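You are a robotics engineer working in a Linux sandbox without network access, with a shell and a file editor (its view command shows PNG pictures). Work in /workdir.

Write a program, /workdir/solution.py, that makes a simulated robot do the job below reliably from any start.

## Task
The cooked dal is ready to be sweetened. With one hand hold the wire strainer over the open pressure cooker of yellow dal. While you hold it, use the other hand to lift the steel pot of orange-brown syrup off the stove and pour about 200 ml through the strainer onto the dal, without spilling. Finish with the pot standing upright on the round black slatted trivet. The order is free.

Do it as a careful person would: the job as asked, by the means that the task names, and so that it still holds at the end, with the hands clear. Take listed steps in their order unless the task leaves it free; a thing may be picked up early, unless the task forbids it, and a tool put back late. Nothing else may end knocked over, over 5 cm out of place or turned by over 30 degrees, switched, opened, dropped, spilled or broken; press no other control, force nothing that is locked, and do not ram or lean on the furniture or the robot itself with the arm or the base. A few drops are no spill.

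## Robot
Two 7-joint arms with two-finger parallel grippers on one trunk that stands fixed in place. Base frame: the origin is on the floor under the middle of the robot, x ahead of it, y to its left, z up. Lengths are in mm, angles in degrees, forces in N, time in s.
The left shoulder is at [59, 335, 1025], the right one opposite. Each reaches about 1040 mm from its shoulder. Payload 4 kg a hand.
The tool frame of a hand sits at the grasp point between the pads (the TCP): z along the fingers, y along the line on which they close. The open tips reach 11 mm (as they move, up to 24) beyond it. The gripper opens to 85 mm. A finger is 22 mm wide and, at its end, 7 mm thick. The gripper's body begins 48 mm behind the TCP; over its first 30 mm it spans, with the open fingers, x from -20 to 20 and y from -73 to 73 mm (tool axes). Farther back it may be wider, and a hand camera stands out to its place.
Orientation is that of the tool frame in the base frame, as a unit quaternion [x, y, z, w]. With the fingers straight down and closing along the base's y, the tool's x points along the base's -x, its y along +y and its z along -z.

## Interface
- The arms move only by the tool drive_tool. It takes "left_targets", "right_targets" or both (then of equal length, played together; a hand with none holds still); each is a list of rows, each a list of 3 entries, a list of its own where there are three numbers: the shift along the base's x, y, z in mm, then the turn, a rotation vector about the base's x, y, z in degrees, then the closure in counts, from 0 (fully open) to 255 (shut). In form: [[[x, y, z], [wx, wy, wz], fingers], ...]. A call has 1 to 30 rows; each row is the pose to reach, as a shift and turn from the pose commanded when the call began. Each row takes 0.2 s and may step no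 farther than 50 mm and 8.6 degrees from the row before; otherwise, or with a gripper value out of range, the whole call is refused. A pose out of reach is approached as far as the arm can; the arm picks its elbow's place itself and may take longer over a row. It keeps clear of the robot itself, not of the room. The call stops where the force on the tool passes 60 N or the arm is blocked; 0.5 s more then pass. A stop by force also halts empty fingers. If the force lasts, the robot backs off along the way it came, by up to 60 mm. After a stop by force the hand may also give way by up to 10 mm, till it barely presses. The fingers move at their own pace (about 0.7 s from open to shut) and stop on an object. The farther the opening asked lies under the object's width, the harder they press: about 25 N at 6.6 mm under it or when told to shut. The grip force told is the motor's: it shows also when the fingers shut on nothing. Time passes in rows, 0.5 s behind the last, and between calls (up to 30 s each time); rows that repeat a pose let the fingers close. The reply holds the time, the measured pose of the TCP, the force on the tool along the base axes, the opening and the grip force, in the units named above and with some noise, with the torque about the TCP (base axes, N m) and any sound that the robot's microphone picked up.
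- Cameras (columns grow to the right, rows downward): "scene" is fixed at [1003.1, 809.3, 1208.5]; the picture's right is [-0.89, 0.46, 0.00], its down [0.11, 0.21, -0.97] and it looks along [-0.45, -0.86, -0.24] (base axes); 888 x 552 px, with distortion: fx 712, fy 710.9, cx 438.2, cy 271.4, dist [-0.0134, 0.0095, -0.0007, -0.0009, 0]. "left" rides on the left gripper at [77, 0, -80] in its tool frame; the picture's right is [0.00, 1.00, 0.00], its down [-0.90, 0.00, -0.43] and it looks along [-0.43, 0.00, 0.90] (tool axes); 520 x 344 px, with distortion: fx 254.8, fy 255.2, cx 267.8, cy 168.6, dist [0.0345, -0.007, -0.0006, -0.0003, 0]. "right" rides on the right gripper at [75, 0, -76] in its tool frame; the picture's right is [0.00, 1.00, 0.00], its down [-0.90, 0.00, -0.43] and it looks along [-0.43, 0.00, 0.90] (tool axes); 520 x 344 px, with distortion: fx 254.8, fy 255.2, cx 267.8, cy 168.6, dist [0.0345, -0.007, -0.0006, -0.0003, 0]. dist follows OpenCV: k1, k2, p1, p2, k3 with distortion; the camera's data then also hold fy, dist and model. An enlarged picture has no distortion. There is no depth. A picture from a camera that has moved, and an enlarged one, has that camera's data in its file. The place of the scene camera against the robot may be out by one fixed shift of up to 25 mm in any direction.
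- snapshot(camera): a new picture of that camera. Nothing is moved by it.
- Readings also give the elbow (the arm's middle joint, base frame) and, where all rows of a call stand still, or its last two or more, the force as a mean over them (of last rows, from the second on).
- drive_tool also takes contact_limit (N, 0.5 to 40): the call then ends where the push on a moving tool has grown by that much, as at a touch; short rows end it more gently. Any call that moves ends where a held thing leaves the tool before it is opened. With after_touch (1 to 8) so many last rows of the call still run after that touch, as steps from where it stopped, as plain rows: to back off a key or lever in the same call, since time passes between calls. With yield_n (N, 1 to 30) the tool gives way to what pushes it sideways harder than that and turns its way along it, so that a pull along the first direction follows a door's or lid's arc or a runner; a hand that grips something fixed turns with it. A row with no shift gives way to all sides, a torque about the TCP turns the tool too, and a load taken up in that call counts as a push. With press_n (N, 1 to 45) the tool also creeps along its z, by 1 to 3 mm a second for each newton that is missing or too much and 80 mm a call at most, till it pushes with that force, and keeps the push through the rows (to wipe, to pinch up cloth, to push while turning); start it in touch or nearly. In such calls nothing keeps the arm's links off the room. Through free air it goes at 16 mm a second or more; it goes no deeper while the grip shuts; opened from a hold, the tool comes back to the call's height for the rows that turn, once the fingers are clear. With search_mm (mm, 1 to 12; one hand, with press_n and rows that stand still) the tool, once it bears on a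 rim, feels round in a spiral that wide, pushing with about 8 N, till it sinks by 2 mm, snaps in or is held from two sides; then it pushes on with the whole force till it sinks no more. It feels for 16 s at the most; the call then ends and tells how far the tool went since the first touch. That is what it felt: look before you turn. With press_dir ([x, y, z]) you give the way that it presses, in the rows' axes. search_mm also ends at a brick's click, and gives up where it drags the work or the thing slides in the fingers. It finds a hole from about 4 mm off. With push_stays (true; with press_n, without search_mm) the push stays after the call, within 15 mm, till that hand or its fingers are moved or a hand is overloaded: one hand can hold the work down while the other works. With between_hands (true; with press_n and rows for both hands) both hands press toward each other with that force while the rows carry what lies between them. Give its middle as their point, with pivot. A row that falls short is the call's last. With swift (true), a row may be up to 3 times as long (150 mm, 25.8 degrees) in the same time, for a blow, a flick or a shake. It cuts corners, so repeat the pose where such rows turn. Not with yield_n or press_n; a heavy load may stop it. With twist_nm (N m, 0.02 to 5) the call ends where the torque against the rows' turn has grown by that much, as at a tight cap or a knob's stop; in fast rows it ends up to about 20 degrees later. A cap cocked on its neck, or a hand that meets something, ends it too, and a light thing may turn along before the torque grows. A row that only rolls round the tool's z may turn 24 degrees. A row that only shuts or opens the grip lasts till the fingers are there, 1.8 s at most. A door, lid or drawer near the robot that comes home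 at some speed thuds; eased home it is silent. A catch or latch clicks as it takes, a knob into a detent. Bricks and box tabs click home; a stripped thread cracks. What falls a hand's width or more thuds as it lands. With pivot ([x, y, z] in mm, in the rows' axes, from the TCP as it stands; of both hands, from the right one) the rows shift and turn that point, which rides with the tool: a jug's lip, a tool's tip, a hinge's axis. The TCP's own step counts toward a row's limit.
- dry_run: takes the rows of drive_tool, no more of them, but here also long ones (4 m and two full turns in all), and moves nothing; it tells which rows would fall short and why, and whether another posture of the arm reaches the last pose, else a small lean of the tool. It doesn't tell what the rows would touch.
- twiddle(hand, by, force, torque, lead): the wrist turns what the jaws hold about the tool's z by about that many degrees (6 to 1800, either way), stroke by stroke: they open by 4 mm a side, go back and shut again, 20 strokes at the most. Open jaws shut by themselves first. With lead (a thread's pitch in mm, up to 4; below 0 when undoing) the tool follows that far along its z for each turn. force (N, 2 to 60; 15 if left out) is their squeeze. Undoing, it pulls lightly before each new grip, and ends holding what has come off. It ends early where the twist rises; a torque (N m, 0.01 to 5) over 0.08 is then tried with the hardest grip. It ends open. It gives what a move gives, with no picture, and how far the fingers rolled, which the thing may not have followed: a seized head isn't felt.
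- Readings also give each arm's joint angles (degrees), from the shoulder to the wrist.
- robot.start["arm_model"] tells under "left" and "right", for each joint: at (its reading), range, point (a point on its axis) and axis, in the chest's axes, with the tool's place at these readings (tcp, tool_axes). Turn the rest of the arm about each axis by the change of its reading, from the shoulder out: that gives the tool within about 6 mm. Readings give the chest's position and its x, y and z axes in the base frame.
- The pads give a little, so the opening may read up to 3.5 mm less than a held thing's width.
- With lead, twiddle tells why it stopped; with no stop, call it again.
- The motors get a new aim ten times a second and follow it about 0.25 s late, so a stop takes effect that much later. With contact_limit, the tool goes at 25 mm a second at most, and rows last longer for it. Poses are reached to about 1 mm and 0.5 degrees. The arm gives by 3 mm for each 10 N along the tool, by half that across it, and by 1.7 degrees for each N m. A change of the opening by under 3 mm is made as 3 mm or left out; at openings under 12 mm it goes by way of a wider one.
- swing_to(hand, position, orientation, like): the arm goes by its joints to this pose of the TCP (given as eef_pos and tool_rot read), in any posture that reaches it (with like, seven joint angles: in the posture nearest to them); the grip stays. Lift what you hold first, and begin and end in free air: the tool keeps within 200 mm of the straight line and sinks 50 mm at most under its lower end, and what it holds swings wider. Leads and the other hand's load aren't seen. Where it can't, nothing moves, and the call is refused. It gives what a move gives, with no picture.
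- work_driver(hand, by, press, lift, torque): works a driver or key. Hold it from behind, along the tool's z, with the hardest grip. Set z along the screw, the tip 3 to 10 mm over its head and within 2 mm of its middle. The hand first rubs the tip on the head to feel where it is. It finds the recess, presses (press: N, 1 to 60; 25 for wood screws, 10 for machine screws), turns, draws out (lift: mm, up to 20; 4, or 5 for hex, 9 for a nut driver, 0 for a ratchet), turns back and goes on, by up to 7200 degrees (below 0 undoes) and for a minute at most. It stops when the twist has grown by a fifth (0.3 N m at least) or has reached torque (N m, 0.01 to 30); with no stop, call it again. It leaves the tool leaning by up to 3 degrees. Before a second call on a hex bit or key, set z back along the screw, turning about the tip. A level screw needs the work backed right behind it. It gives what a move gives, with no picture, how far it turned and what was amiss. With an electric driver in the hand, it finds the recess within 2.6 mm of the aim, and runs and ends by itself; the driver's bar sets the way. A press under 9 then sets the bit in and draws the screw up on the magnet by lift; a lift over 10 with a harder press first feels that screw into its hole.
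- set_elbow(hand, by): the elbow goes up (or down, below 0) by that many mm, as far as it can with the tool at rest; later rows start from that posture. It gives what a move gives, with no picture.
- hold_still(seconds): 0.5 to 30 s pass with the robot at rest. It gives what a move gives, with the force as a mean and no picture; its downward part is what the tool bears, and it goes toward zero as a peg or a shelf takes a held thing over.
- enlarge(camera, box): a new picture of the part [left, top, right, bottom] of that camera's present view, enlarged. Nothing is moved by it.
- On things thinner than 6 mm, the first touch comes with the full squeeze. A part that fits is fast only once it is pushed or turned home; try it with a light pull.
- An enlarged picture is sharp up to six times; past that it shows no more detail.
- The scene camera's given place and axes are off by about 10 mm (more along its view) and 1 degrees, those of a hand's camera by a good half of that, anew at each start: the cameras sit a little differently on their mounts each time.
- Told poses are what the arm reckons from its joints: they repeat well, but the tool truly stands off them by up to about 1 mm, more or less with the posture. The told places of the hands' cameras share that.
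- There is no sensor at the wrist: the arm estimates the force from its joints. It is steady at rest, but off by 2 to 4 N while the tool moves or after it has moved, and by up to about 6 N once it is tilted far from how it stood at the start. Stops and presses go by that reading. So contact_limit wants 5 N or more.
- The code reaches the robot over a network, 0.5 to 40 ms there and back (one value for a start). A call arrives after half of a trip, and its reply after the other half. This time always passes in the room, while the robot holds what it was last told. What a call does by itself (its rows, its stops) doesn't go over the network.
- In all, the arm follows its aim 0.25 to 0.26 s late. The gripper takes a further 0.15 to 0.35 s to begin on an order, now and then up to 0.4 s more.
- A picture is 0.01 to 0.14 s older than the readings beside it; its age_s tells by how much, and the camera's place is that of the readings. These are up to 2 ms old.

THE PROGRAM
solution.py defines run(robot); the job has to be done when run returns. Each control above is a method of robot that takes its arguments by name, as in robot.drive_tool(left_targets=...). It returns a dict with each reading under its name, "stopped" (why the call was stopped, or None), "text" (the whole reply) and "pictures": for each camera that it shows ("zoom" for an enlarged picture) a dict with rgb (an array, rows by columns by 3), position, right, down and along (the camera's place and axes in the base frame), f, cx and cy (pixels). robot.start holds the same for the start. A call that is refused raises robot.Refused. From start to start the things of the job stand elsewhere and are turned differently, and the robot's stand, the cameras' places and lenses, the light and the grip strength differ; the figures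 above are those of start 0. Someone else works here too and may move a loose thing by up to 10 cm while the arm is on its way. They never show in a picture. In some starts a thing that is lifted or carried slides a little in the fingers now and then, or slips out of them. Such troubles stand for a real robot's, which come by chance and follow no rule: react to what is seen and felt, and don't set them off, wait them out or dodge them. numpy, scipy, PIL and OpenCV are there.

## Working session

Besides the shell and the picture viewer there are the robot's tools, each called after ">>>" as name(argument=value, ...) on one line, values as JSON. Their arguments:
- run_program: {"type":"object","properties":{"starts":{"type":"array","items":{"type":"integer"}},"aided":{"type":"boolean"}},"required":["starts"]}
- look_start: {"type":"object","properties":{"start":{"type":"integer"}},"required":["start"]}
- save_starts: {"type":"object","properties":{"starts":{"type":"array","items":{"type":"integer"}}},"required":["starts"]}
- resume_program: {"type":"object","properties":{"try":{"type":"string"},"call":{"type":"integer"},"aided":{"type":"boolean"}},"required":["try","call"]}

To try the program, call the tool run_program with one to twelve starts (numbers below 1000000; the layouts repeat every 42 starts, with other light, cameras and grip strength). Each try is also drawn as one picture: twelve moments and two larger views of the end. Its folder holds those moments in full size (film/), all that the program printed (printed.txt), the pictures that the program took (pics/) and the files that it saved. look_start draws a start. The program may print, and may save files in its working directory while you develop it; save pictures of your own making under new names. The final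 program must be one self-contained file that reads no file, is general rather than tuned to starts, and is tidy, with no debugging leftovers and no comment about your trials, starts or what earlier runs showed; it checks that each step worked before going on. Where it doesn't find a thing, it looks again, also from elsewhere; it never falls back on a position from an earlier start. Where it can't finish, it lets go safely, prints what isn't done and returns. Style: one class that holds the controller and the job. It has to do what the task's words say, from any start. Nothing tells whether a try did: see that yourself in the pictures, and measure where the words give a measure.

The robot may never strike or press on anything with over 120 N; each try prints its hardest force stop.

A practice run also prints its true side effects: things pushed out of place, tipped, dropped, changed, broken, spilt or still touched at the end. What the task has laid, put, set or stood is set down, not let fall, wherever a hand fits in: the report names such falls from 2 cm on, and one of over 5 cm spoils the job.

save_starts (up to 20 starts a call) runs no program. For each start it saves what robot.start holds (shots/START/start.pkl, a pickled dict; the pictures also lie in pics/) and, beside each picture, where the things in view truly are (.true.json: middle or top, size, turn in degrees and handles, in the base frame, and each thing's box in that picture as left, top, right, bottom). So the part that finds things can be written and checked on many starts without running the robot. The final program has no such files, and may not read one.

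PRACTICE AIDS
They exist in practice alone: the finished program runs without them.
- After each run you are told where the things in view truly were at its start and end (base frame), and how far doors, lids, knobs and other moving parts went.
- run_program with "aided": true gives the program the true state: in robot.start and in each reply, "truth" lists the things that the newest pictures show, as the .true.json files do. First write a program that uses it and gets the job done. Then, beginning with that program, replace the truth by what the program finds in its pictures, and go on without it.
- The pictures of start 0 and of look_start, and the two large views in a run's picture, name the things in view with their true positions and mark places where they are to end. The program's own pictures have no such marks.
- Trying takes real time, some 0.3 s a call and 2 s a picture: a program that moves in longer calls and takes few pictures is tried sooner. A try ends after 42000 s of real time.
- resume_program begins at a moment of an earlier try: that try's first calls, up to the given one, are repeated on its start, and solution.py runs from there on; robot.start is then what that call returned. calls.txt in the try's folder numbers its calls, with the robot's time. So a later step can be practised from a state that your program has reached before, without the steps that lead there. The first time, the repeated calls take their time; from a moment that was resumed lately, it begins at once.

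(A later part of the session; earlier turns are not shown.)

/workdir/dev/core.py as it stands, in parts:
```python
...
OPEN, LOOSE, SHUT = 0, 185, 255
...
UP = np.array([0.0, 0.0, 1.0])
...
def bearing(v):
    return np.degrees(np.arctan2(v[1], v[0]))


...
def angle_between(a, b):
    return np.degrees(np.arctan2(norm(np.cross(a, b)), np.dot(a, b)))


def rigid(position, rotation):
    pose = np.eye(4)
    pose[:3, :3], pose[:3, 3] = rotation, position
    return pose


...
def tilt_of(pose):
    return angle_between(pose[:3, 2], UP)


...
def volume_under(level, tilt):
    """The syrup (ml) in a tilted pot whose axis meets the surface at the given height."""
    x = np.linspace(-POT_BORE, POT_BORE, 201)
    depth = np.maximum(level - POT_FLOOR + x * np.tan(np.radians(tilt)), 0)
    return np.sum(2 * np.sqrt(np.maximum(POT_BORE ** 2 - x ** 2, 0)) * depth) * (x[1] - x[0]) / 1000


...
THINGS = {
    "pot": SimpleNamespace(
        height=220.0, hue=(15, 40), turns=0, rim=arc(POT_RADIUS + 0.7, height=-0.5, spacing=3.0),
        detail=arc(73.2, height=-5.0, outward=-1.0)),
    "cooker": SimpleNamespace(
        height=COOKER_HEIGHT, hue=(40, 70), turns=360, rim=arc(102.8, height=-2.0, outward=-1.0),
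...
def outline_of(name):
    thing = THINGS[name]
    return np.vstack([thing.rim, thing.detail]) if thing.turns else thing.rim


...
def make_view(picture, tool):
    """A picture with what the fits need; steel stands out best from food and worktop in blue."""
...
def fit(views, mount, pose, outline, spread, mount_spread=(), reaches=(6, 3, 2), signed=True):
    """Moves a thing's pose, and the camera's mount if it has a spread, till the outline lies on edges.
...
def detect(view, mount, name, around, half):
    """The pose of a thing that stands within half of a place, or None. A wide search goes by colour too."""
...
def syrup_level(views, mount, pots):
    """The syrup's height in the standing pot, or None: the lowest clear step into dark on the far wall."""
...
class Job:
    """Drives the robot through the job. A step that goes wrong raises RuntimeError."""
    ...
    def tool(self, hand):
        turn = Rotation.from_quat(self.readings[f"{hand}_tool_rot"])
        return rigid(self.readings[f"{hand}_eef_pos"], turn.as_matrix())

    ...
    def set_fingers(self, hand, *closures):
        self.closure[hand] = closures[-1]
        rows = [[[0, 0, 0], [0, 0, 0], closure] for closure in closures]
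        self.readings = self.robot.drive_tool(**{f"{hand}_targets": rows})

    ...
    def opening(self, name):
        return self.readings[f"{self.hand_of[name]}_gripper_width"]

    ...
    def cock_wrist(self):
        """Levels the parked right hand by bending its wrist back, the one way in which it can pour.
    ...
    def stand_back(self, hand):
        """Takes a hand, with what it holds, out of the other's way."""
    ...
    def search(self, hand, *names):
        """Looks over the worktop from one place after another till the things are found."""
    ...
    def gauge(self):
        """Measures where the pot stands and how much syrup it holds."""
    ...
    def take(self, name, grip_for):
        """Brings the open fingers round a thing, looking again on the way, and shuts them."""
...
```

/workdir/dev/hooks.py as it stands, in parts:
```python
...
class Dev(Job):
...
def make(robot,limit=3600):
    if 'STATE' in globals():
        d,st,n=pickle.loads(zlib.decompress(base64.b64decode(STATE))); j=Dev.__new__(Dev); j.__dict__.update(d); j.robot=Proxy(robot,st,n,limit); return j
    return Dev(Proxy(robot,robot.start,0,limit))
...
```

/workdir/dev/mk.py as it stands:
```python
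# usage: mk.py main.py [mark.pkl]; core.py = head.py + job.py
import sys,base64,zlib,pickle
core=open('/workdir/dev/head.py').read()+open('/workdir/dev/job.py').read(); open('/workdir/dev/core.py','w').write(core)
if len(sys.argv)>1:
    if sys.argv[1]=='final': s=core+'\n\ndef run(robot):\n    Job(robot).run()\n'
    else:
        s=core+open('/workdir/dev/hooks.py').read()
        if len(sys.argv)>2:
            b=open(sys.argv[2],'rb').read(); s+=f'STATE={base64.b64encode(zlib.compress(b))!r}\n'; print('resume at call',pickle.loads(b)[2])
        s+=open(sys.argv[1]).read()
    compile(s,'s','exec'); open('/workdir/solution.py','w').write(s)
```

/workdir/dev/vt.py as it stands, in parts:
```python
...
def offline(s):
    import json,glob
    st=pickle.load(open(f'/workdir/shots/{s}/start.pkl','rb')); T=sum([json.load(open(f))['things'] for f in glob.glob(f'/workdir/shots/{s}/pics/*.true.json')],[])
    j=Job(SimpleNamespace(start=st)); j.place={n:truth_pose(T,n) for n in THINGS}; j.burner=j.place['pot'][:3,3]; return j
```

View /workdir/dev/o.png

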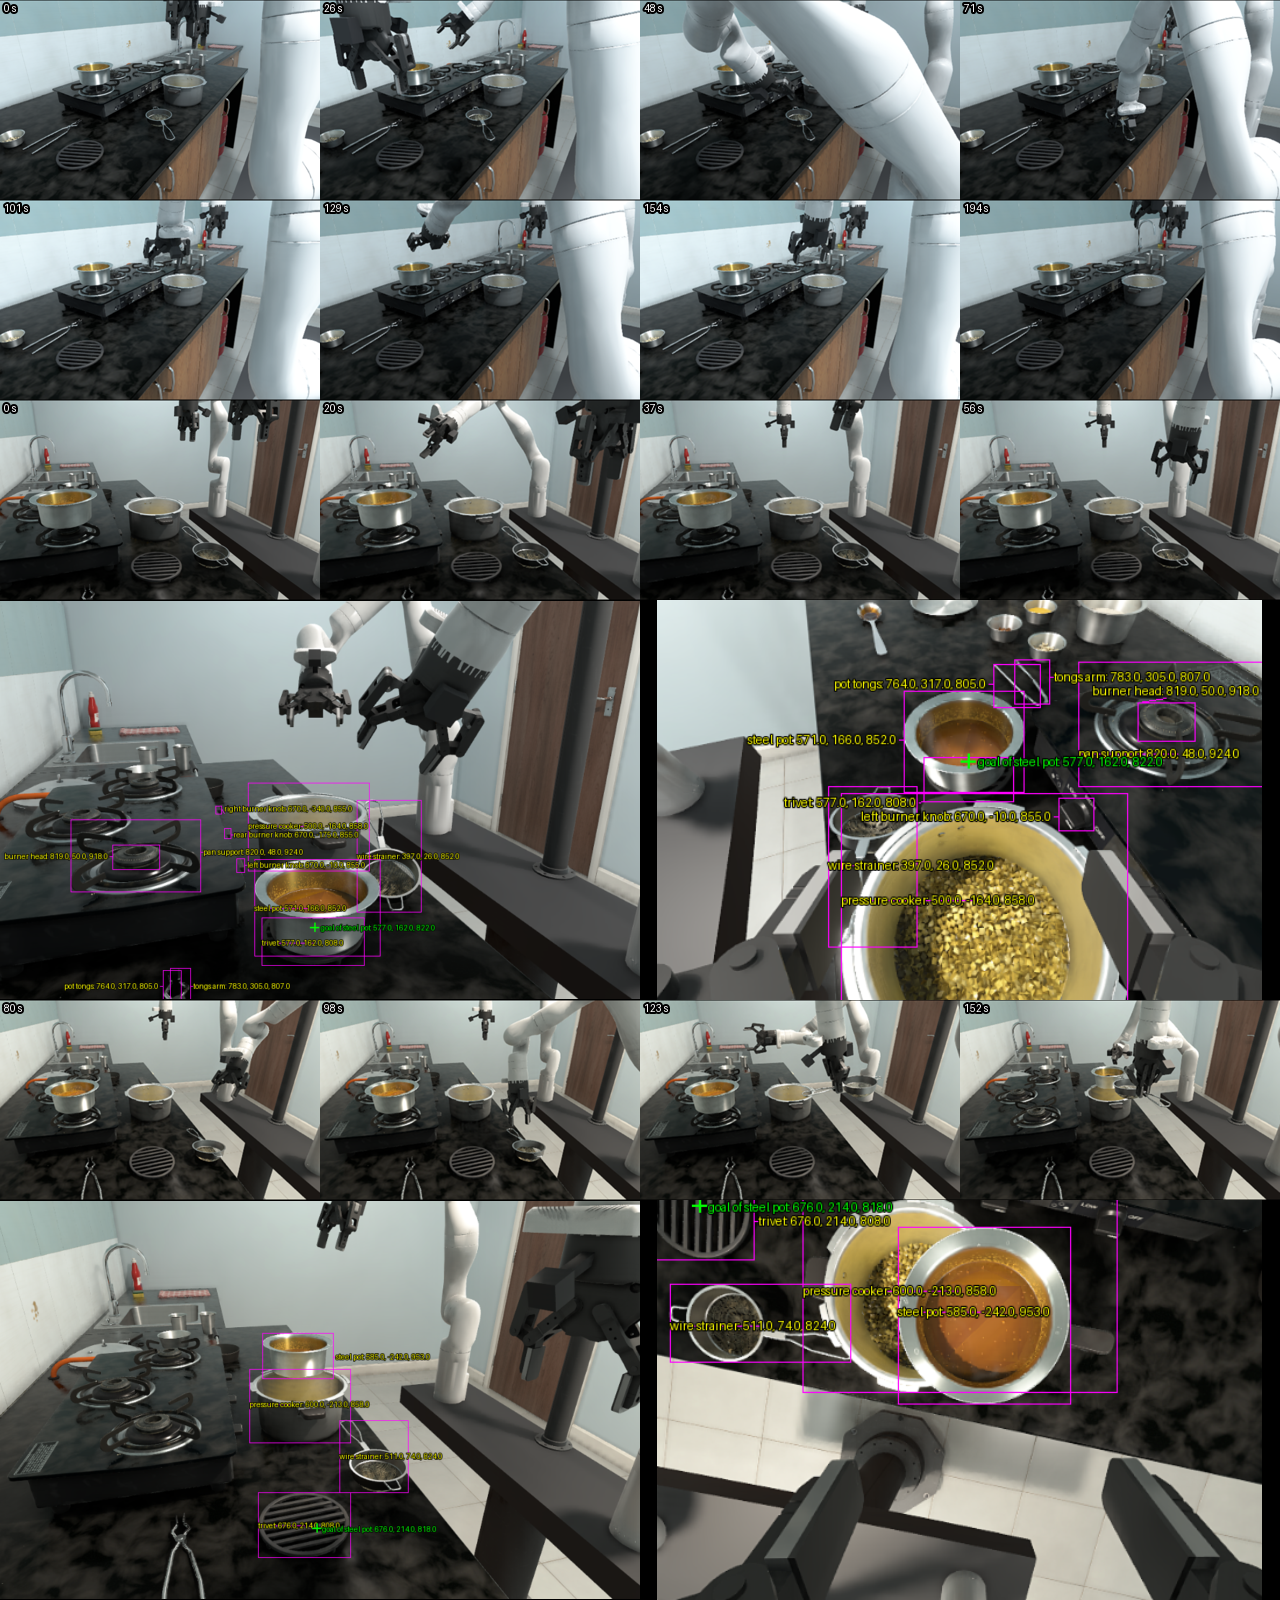

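>>> save_starts(starts=[40,41])

```text
shots/40: start.pkl, pics/000_scene.true.json, pics/000_right.true.json, pics/000_left.true.json
shots/41: start.pkl, pics/000_scene.true.json, pics/000_right.true.json, pics/000_left.true.json
```

```bash
cd /workdir && cat dev/vt.py; cat > dev/rp.py <<'E'
exec(open('/workdir/dev/core.py').read())
import json,glob,sys
np.set_printoptions(precision=1,suppress=True,linewidth=200)
def load(s):
    d=f'/workdir/runs/{s}'; c=open(d+'/calls.txt').read().split('\n')
    n=[int(l.split()[0]) for l in c if l and l.split()[3] in('snapshot','enlarge')]; o={}
    for k,f in zip(n,sorted(glob.glob(d+'/pics/*.json'))[3:]):
        j=json.load(open(f)); j['rgb']=cv2.imread(f[:-4]+'png')[...,::-1].copy()
        R=Rotation.from_matrix(np.column_stack([j['right'],j['down'],j['along']])).as_matrix()
        o[k]=make_view(j,rigid(j['position'],R)); o[k].file=f.split('/')[-1][:-5]
    return o
def zooms(V):
    g=[];last=-9
    for k,v in V.items():
        if 'zoom' in v.file:
            if k-last>5 or len(g[-1])==4: g.append([])
            g[-1].append(k); last=k
    return g
def cal(views,mount,name,around):
    seen=[(v,detect(v,mount,name,np.array(around,float),60)) for v in views]; seen=[x for x in seen if x[1] is not None]
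    print(' seen',[(p[:3,3].round().tolist(),round(bearing(p[:3,0])),round(angle_between(p[:3,0],UP)-90)) for v,p in seen])
    if len(seen)<2: return None,mount,0
    views,poses=zip(*sorted(seen,key=lambda pair:tilt_of(pair[1]))); start=rigid(np.mean(poses,axis=0)[:3,3],poses[len(poses)//2][:3,:3])
    return fit(views,mount,start,outline_of(name),(20,20,20,.3,.3+tilt_of(poses[-1])/2,5 if THINGS[name].turns else 0),mount_spread=(4,4,10,.6,.6,.6),reaches=(22,12,6,3,2,2))
def sheet(vs,n=4):
    im=[cv2.resize(v.rgb,(480,318)) for v in vs]
    while len(im)%n: im.append(im[0]*0)
    cv2.imwrite('/workdir/dev/o.png',np.vstack([np.hstack(im[i:i+n]) for i in range(0,len(im),n)])[...,::-1])
E
cat > /tmp/a.py <<'E'
exec(open('/workdir/dev/rp.py').read())
V=load('028_start324'); Z=zooms(V); print(Z); m=np.eye(4); S=[]
for g in Z:
    if len(g)==4 and V[g[0]].tool[0,3]>600:
        vs=[V[k] for k in g]; p,m,sh=cal(vs,m,'pot',(865,0,1019)); pots=[fit([v],m,p,outline_of('pot'),(3,3,3,0,0,0))[0] for v in vs]
        l=syrup_level(vs,m,pots); print(g,p[:3,3],sh,l,volume_under(l,0),[syrup_level([v],m,[q]) for v,q in zip(vs,pots)]); S+=vs[:2]
W=load('028_start990'); X=load('028_start101'); Y=load('028_start658')
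sheet(S[2:]+[W[k] for k in (52,54,56,59)]+[X[117],X[119],Y[77],Y[88]])
E
python3 /tmp/a.py
```

```text
import pickle,time
exec(open('/workdir/dev/core.py').read())
np.set_printoptions(precision=1,suppress=True,linewidth=200)
def truth_pose(T,name):
    key={'pot':'steel pot','cooker':'pressure cooker','strainer':'wire strainer','trivet':'trivet'}[name]
    t=[t for t in T if t['name']==key]
    if not t: return None
    t=t[0]; c=np.array(t['centre'])-{'cooker':64,'strainer':58}.get(name,0)*toward(t['yaw']); c[2]=t['foot_top_z'][1]
    return frame(c,t['yaw'])
def nominal(e):
    c=e['pic']; return np.linalg.inv(e['tool'])@rigid(c['position'],np.column_stack([c['right'],c['down'],c['along']]))
def logs(s):
    L=pickle.load(open(f'/workdir/runs/010_start{s}/log.pkl','rb')); T=sum([e['truth'] for e in L],[])
    return {e['hand'][0]+e['tag']:e for e in L},T
SS=(0,3,8,12,21,31,33,35)
def offline(s):
    import json,glob
    st=pickle.load(open(f'/workdir/shots/{s}/start.pkl','rb')); T=sum([json.load(open(f))['things'] for f in glob.glob(f'/workdir/shots/{s}/pics/*.true.json')],[])
    j=Job(SimpleNamespace(start=st)); j.place={n:truth_pose(T,n) for n in THINGS}; j.burner=j.place['pot'][:3,3]; return j
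[[8, 11, 13, 15], [22, 24, 27, 29], [109, 112, 114, 116], [121, 123, 126, 128], [206, 209, 211, 213], [225], [231], [238]]
 seen [([866.0, -0.0, 1029.0], 0, 0), ([865.0, -5.0, 1029.0], 0, 0), ([864.0, 1.0, 1029.0], 0, 0), ([860.0, -0.0, 1026.0], 0, 0)]
[8, 11, 13, 15] [ 869.2    0.1 1020.5] 0.9417989417989417 -40.9999999999999 494.4663085690802 [np.float64(-40.9999999999999), np.float64(-40.9999999999999), np.float64(-40.9999999999999), np.float64(-41.199999999999896)]
 seen [([860.0, -5.0, 1021.0], 0, 0), ([859.0, -5.0, 1021.0], 0, 0), ([860.0, -5.0, 1020.0], 0, 0), ([859.0, -5.0, 1020.0], 0, 0)]
[109, 112, 114, 116] [ 860.1   -4.6 1019.9] 0.9365079365079365 -49.599999999999866 359.4691576581577 [np.float64(-49.599999999999866), np.float64(-49.599999999999866), np.float64(-49.599999999999866), np.float64(-49.399999999999864)]
 seen [([861.0, -5.0, 1020.0], 0, 0), ([860.0, -5.0, 1020.0], 0, 0), ([861.0, -5.0, 1020.0], 0, 0), ([860.0, -5.0, 1020.0], 0, 0)]
[206, 209, 211, 213] [ 860.6   -4.9 1020. ] 0.9312169312169312 -53.799999999999855 293.54031651561405 [np.float64(-53.799999999999855), np.float64(-53.799999999999855), np.float64(-53.799999999999855), np.float64(-53.799999999999855)]
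```

View /workdir/dev/o.png

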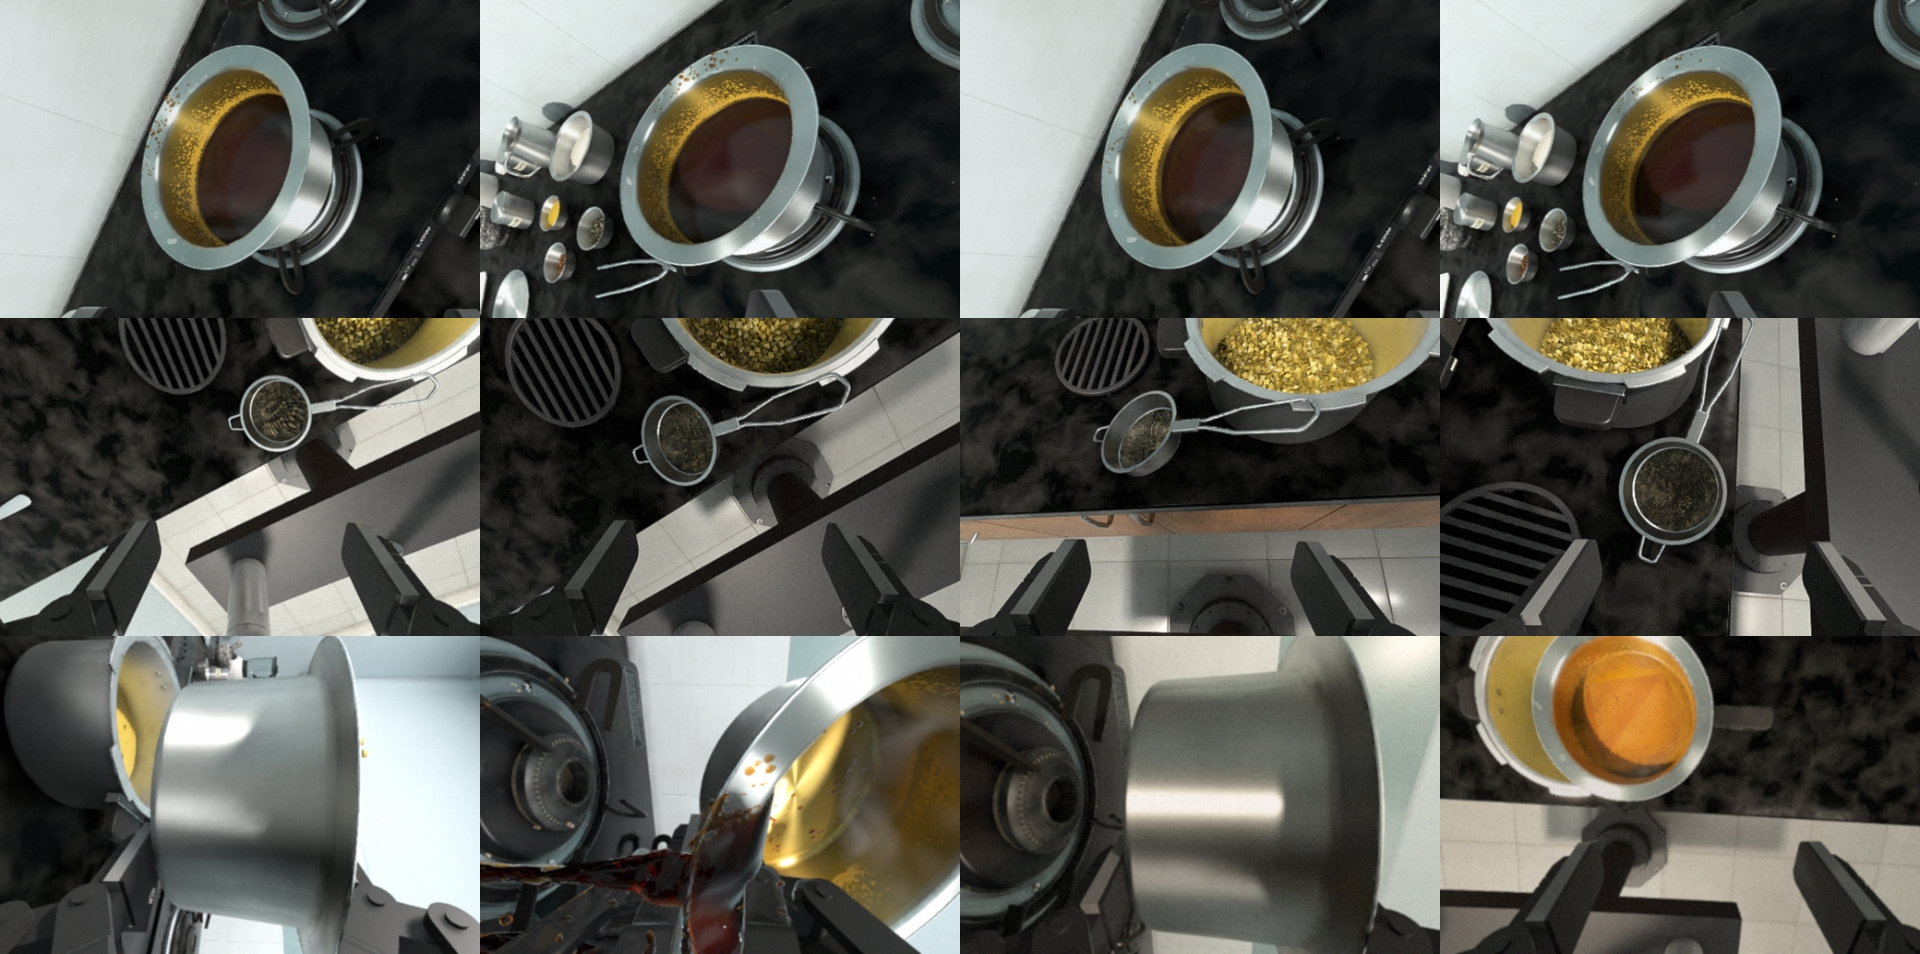

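```bash
cd /workdir
cat > dev/r16.py <<'E'
def run(robot):
    j=make(robot,400)
    j.stand_back('left'); j.search('right','cooker','pot'); j.gauge(); j.burner=j.place['pot'][:3,3]; j.stand_back('right'); j.cock_wrist()
    def sf(s,hand,*c):
        o=[]
        for k in (33,44,54,64,74,255,64,54,44):
            Job.set_fingers(s,hand,k,k); o.append(f"{k}:{s.opening('pot')}/{s.readings['right_grasp_force']}")
        print(*o); raise SystemError('dev end')
    Dev.set_fingers=sf
    try: j.take('pot',j.clamp_for_pot)
    except SystemError: pass
    1/0
E
python3 dev/mk.py dev/r16.py
```

```text
(no output)
```

>>> run_program(starts=[101,658,324,34], aided=true)

```text
start 101: the program crashed; ended at 56 s after 31 calls; force stops 0; side effects: syrup pot is still touched; picture: runs/030_start101/film.png
truly, at the start (base frame, mm): wire strainer middle [463.0, 221.0, 824.0], turned 90.0 degrees; steel pot middle [869.0, 0.0, 982.0], turned -90.0 degrees; pressure cooker middle [534.0, -158.0, 858.0], turned 97.0 degrees; trivet middle [636.0, 297.0, 808.0], turned 61.0 degrees; rear burner knob middle [720.0, -225.0, 855.0], turned to 0.0 degrees (shut 0.0, open 170.0); left burner knob middle [720.0, -60.0, 855.0], turned to 0.0 degrees (shut 0.0, open 170.0)
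truly, at the end (base frame, mm): wire strainer middle [463.0, 221.0, 824.0], turned 90.0 degrees; steel pot middle [869.0, -1.0, 983.0], turned -90.0 degrees; pressure cooker middle [534.0, -158.0, 858.0], turned 97.0 degrees; trivet middle [636.0, 297.0, 808.0], turned 61.0 degrees; burner head middle [869.0, 0.0, 918.0], turned -90.0 degrees; pan support middle [871.0, -3.0, 924.0], turned -90.0 degrees; left burner knob middle [720.0, -60.0, 855.0], turned to 0.0 degrees (shut 0.0, open 170.0); rear burner knob middle [720.0, -225.0, 855.0], turned to 0.0 degrees (shut 0.0, open 170.0); burner head middle [975.0, -225.0, 918.0], turned -90.0 degrees; pan support middle [975.0, -226.0, 924.0], turned -90.0 degrees; pot tongs middle [814.0, 267.0, 805.0], turned -82.0 degrees; tongs arm middle [833.0, 255.0, 807.0], turned to 9.0 degrees (shut 0.0, open 32.0); serving spoon middle [551.0, 647.0, 810.0], turned -91.0 degrees; small steel bowl middle [915.0, 385.0, 819.0], turned -90.0 degrees
truly, parts that move: rear burner knob turns from 0 (shut) to 170 (open) degrees: 0 at the start, 0 to 0 on the way, 0 at the end; left burner knob turns from 0 (shut) to 170 (open) degrees: 0 at the start, 0 to 0 on the way, 0 at the end; right burner knob turns from 0 (shut) to 170 (open) degrees: 0 at the start, 0 to 0 on the way, 0 at the end; tongs arm turns from 0 (shut) to 32 (open) degrees: 9 at the start, 9 to 9 on the way, 9 at the end
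33:74.3/0.0 44:72.5/19.0 54:72.5/18.2 64:72.5/31.3 74:72.5/31.6 255:72.5/31.7 64:72.5/31.7 54:72.5/19.1 44:72.5/19.3
Traceback (most recent call last):
  File "solution.py", line 1475, in run
    1/0
    ~^~
ZeroDivisionError: division by zero

start 658: the program crashed; ended at 60 s after 31 calls; force stops 0; side effects: syrup pot is still touched; picture: runs/030_start658/film.png
truly, at the start (base frame, mm): wire strainer middle [510.0, 82.0, 824.0], turned -90.0 degrees; steel pot middle [919.0, 0.0, 982.0], turned -90.0 degrees; pressure cooker middle [600.0, -214.0, 858.0], turned -90.0 degrees; trivet middle [676.0, 214.0, 808.0], turned -177.0 degrees; rear burner knob middle [770.0, -225.0, 855.0], turned to 0.0 degrees (shut 0.0, open 170.0); left burner knob middle [770.0, -60.0, 855.0], turned to 0.0 degrees (shut 0.0, open 170.0)
truly, at the end (base frame, mm): wire strainer middle [510.0, 82.0, 824.0], turned -90.0 degrees; steel pot middle [919.0, 1.0, 983.0], turned -90.0 degrees; pressure cooker middle [600.0, -214.0, 858.0], turned -90.0 degrees; trivet middle [676.0, 214.0, 808.0], turned -177.0 degrees; burner head middle [919.0, 0.0, 918.0], turned -90.0 degrees; pan support middle [921.0, -2.0, 924.0], turned -90.0 degrees; left burner knob middle [770.0, -60.0, 855.0], turned to 0.0 degrees (shut 0.0, open 170.0); pan support middle [1025.0, -226.0, 924.0], turned -90.0 degrees; pot tongs middle [864.0, 267.0, 805.0], turned -82.0 degrees; tongs arm middle [883.0, 255.0, 807.0], turned to 9.0 degrees (shut 0.0, open 32.0); right burner knob middle [770.0, -390.0, 855.0], turned to 0.0 degrees (shut 0.0, open 170.0); serving spoon middle [601.0, 647.0, 810.0], turned -91.0 degrees; small steel bowl middle [965.0, 385.0, 819.0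], turned -90.0 degrees
truly, parts that move: rear burner knob turns from 0 (shut) to 170 (open) degrees: 0 at the start, 0 to 0 on the way, 0 at the end; left burner knob turns from 0 (shut) to 170 (open) degrees: 0 at the start, 0 to 0 on the way, 0 at the end; right burner knob turns from 0 (shut) to 170 (open) degrees: 0 at the start, 0 to 0 on the way, 0 at the end; tongs arm turns from 0 (shut) to 32 (open) degrees: 9 at the start, 9 to 9 on the way, 9 at the end
33:74.3/0.1 44:72.0/16.6 54:72.0/16.8 64:72.0/34.2 74:72.0/34.4 255:72.0/34.7 64:72.0/34.2 54:72.0/20.9 44:72.0/20.7
Traceback (most recent call last):
  File "solution.py", line 1475, in run
    1/0
    ~^~
ZeroDivisionError: division by zero

start 324: the program crashed; ended at 59 s after 32 calls; force stops 0; side effects: syrup pot is still touched; picture: runs/030_start324/film.png
truly, at the start (base frame, mm): wire strainer middle [460.0, 82.0, 824.0], turned -90.0 degrees; steel pot middle [869.0, 0.0, 982.0], turned -90.0 degrees; pressure cooker middle [476.0, -311.0, 858.0], turned -89.0 degrees; trivet middle [632.0, 291.0, 808.0], turned -8.0 degrees
truly, at the end (base frame, mm): wire strainer middle [460.0, 82.0, 824.0], turned -90.0 degrees; steel pot middle [869.0, 0.0, 982.0], turned -90.0 degrees; pressure cooker middle [476.0, -311.0, 858.0], turned -89.0 degrees; trivet middle [632.0, 291.0, 808.0], turned -8.0 degrees; burner head middle [869.0, 0.0, 918.0], turned -90.0 degrees; pan support middle [871.0, -3.0, 924.0], turned -90.0 degrees; left burner knob middle [720.0, -60.0, 855.0], turned to 0.0 degrees (shut 0.0, open 170.0); rear burner knob middle [720.0, -225.0, 855.0], turned to 0.0 degrees (shut 0.0, open 170.0); burner head middle [975.0, -225.0, 918.0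], turned -90.0 degrees; pan support middle [975.0, -226.0, 924.0], turned -90.0 degrees; pot tongs middle [814.0, 267.0, 805.0], turned -82.0 degrees; tongs arm middle [833.0, 255.0, 807.0], turned to 9.0 degrees (shut 0.0, open 32.0); serving spoon middle [551.0, 647.0, 810.0], turned -91.0 degrees; small steel bowl middle [915.0, 385.0, 819.0], turned -90.0 degrees
truly, parts that move: rear burner knob turns from 0 (shut) to 170 (open) degrees: 0 at the start, 0 to 0 on the way, 0 at the end; right burner knob turns from 0 (shut) to 170 (open) degrees: 0 at the start, 0 to 0 on the way, 0 at the end; left burner knob turns from 0 (shut) to 170 (open) degrees: 0 at the start, 0 to 0 on the way, 0 at the end; tongs arm turns from 0 (shut) to 32 (open) degrees: 9 at the start, 9 to 9 on the way, 9 at the end
33:74.0/0.1 44:72.0/17.3 54:72.0/16.9 64:72.0/24.8 74:72.0/24.4 255:72.0/24.5 64:72.0/24.3 54:72.0/24.1 44:72.0/24.6
Traceback (most recent call last):
  File "solution.py", line 1475, in run
    1/0
    ~^~
ZeroDivisionError: division by zero

start 34: the program crashed; ended at 59 s after 32 calls; force stops 0; side effects: syrup pot is still touched; picture: runs/030_start34/film.png
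truly, at the start (base frame, mm): wire strainer middle [484.0, 20.0, 824.0], turned 135.0 degrees; steel pot middle [869.0, 0.0, 982.0], turned -90.0 degrees; pressure cooker middle [560.0, -377.0, 858.0], turned -86.0 degrees; trivet middle [635.0, 302.0, 808.0], turned -155.0 degrees
truly, at the end (base frame, mm): wire strainer middle [484.0, 20.0, 824.0], turned 135.0 degrees; steel pot middle [869.0, 0.0, 982.0], turned -90.0 degrees; pressure cooker middle [560.0, -377.0, 858.0], turned -86.0 degrees; trivet middle [635.0, 302.0, 808.0], turned -155.0 degrees; burner head middle [869.0, 0.0, 918.0], turned -90.0 degrees; pan support middle [871.0, -3.0, 924.0], turned -90.0 degrees; left burner knob middle [720.0, -60.0, 855.0], turned to 0.0 degrees (shut 0.0, open 170.0); rear burner knob middle [720.0, -225.0, 855.0], turned to 0.0 degrees (shut 0.0, open 170.0); burner head middle [975.0, -225.0, 918.0], turned -90.0 degrees; pan support middle [975.0, -226.0, 924.0], turned -90.0 degrees; pot tongs middle [814.0, 267.0, 805.0], turned -82.0 degrees; tongs arm middle [833.0, 255.0, 807.0], turned to 9.0 degrees (shut 0.0, open 32.0); serving spoon middle [551.0, 647.0, 810.0], turned -91.0 degrees; small steel bowl middle [915.0, 385.0, 819.0], turned -90.0 degrees
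truly, parts that move: rear burner knob turns from 0 (shut) to 170 (open) degrees: 0 at the start, 0 to 0 on the way, 0 at the end; right burner knob turns from 0 (shut) to 170 (open) degrees: 0 at the start, 0 to 0 on the way, 0 at the end; left burner knob turns from 0 (shut) to 170 (open) degrees: 0 at the start, 0 to 0 on the way, 0 at the end; tongs arm turns from 0 (shut) to 32 (open) degrees: 9 at the start, 9 to 9 on the way, 9 at the end
33:74.5/0.0 44:71.8/3.1 54:71.8/18.7 64:71.8/18.6 74:71.8/18.8 255:71.8/18.5 64:71.8/18.3 54:71.8/18.1 44:71.8/18.2
Traceback (most recent call last):
  File "solution.py", line 1475, in run
    1/0
    ~^~
ZeroDivisionError: division by zero
```

```bash
cd /workdir && python3 dev/mk.py final; python3 dev/mock.py 40 41; python3 dev/mock.py 41 v | grep -n -m6 -B3 watch_trivet | cut -c1-170; cat dev/fall.py; python3 - <<'E'
exec(open('/workdir/dev/vt.py').read())
for s in range(42):
    j=offline(s); b=j.burner; f=lambda n:(j.place[n][:2,3]-b[:2]).round().astype(int).tolist()
    print(s,b[:2].astype(int),'s',f('strainer'),round(bearing(j.place['strainer'][:3,0])),'c',f('cooker'),round(bearing(j.place['cooker'][:3,0])),'t',f('trivet'))
E
```

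```text
40 212 r h60/60
41 212 l h60/60 survey/r:limJ6=2.2
77-    l keep_trying>put_away>pinch_pot>take 4 [ 787.   24. 1002.] [ 15.  49. -13.  50.   2.  49.  58.]
78-    l keep_trying>put_away>pinch_pot>lift_off 4 [ 787.   24. 1016.] [ 15.  48. -13.  48.   2.  51.  58.]
79-    l keep_trying>put_away>pinch_pot>lift_off 5 [ 773.   29. 1028.] [ 14.  45. -13.  52.   2.  51.  58.]
80:    r set_pot_down>watch_trivet>pass_by>move 13 [ 441.   87. 1043.] [ 17.  23.  -7. 112. -85.  49. 126.]
# mock: regrasp a fallen strainer at random poses, lay it home
exec(open('/workdir/dev/mock.py').read().split("if __name__")[0])
import builtins
rng=np.random.default_rng(int(sys.argv[1]))
for k in range(int(sys.argv[2])):
    n=int(rng.integers(40)); r=offline(n); home=r.place['strainer']
    if k==0: n=34; r=offline(n); home=r.place['strainer']; p=frame((473,34,852),-172,22)
    else:
      while True:
        p=home@frame((rng.uniform(-30,150),rng.normal(0,40),0),rng.normal(0,30),rng.choice([0,14])); b=placed(p,BODIES['strainer'])
        if p[0,3]>390 and r.cooker_gap(b)>0 and np.min(box_gap(b[:,:3],*(r.burner+STOVE_BOX))-b[:,3])>0: break
    def run(j):
        j.place=dict(r.place); j.burner=r.burner; j.strainer_home=home; j.disturbed.add('strainer')
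        try: j.stand_back('left'); j.take_strainer(); j.stand_back('left'); j.lay_strainer()
        except (RuntimeError,Ref) as e: builtins.print('  FAIL',p[:3,3],round(bearing(p[:3,0])),round(tilt_of(p)),'>'.join(x.name for x in traceback.extract_tb(e.__traceback__)[1:]),e,j.readings['left_joint angles'].round())
    Job.run=run
    mock(n,False,lambda room:room.place.update(strainer=p))
0 [919  50] s [-407, 280] -95 c [-326, -284] 97 t [-224, 138]
1 [919   0] s [-403, 259] 96 c [-319, -150] -90 t [-248, 285]
2 [869   0] s [-409, 140] -90 c [-319, -150] -90 t [-233, 253]
3 [819 -50] s [-399, 326] 4 c [-354, -338] -92 t [-231, 137]
4 [869 -50] s [-370, 344] 3 c [-319, -150] -90 t [-236, 114]
5 [869 -50] s [-409, 140] -90 c [-319, -150] -90 t [-227, 301]
6 [869  50] s [-358, 120] 13 c [-319, -150] -90 t [-366, 314]
7 [869  50] s [-409, 140] -90 c [-307, -235] -82 t [-234, 95]
8 [919 -50] s [-440, 236] 86 c [-289, -267] -122 t [-245, 340]
9 [869   0] s [-409, 140] -90 c [-319, -150] -90 t [-358, 342]
10 [819  50] s [-355, 140] -1 c [-277, -255] 96 t [-322, 327]
11 [869   0] s [-442, 157] 80 c [-262, -145] -84 t [-234, 271]
12 [819  50] s [-420, 74] 85 c [-260, -297] -104 t [-228, 132]
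13 [919   0] s [-394, 184] -90 c [-377, -247] -93 t [-232, 322]
14 [819  50] s [-409, 140] -90 c [-319, -150] -90 t [-227, 271]
15 [819  50] s [-409, 140] -90 c [-319, -150] -90 t [-239, 139]
16 [919   0] s [-412, 280] 96 c [-344, -130] -101 t [-249, 150]
17 [869   0] s [-406, 163] 90 c [-327, -222] 97 t [-233, 297]
18 [869   0] s [-409, 140] -90 c [-283, -251] -76 t [-237, 264]
19 [869 -50] s [-409, 140] -90 c [-319, -150] -90 t [-237, 238]
20 [869 -50] s [-442, 239] 86 c [-301, -338] -122 t [-334, -12]
21 [869  50] s [-379, 334] 16 c [-319, -150] -90 t [-354, 122]
22 [869   0] s [-408, 106] 0 c [-319, -150] -90 t [-249, 277]
23 [869   0] s [-409, 140] -90 c [-319, -150] -90 t [-252, 305]
24 [819  50] s [-409, 140] -90 c [-319, -150] -90 t [-242, 112]
25 [869   0] s [-409, 140] -90 c [-319, -150] -90 t [-227, 361]
26 [869   0] s [-409, 140] -90 c [-319, -150] -90 t [-319, 332]
27 [919  50] s [-409, 140] -90 c [-319, -150] -90 t [-228, 132]
28 [919   0] s [-409, 140] -90 c [-319, -150] -90 t [-243, 214]
29 [869 -50] s [-418, 116] 86 c [-319, -150] -90 t [-240, 95]
30 [869   0] s [-409, 140] -90 c [-394, -247] -89 t [-237, 291]
31 [869  50] s [-244, 155] -89 c [-294, -240] -85 t [-343, 354]
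32 [819   0] s [-409, 140] -90 c [-300, -281] -122 t [-226, 197]
33 [869 -50] s [-307, 153] 169 c [-267, -150] -91 t [-309, 355]
34 [869   0] s [-344, -21] 135 c [-313, -313] -86 t [-234, 302]
35 [869  50] s [-337, 110] 9 c [-324, -246] -101 t [-292, 345]
36 [869 -50] s [-404, 291] 88 c [-340, -245] -64 t [-245, 233]
37 [819 -50] s [-418, 110] 88 c [-319, -150] -90 t [-239, 311]
38 [919  50] s [-409, 140] -90 c [-319, -150] -90 t [-234, 129]
39 [919  50] s [-409, 140] -90 c [-316, -292] -89 t [-238, 331]
40 [819   0] s [-409, 140] -90 c [-319, -150] -90 t [-246, 181]
41 [869  50] s [-409, 140] -90 c [-319, -150] -90 t [-399, 347]
```

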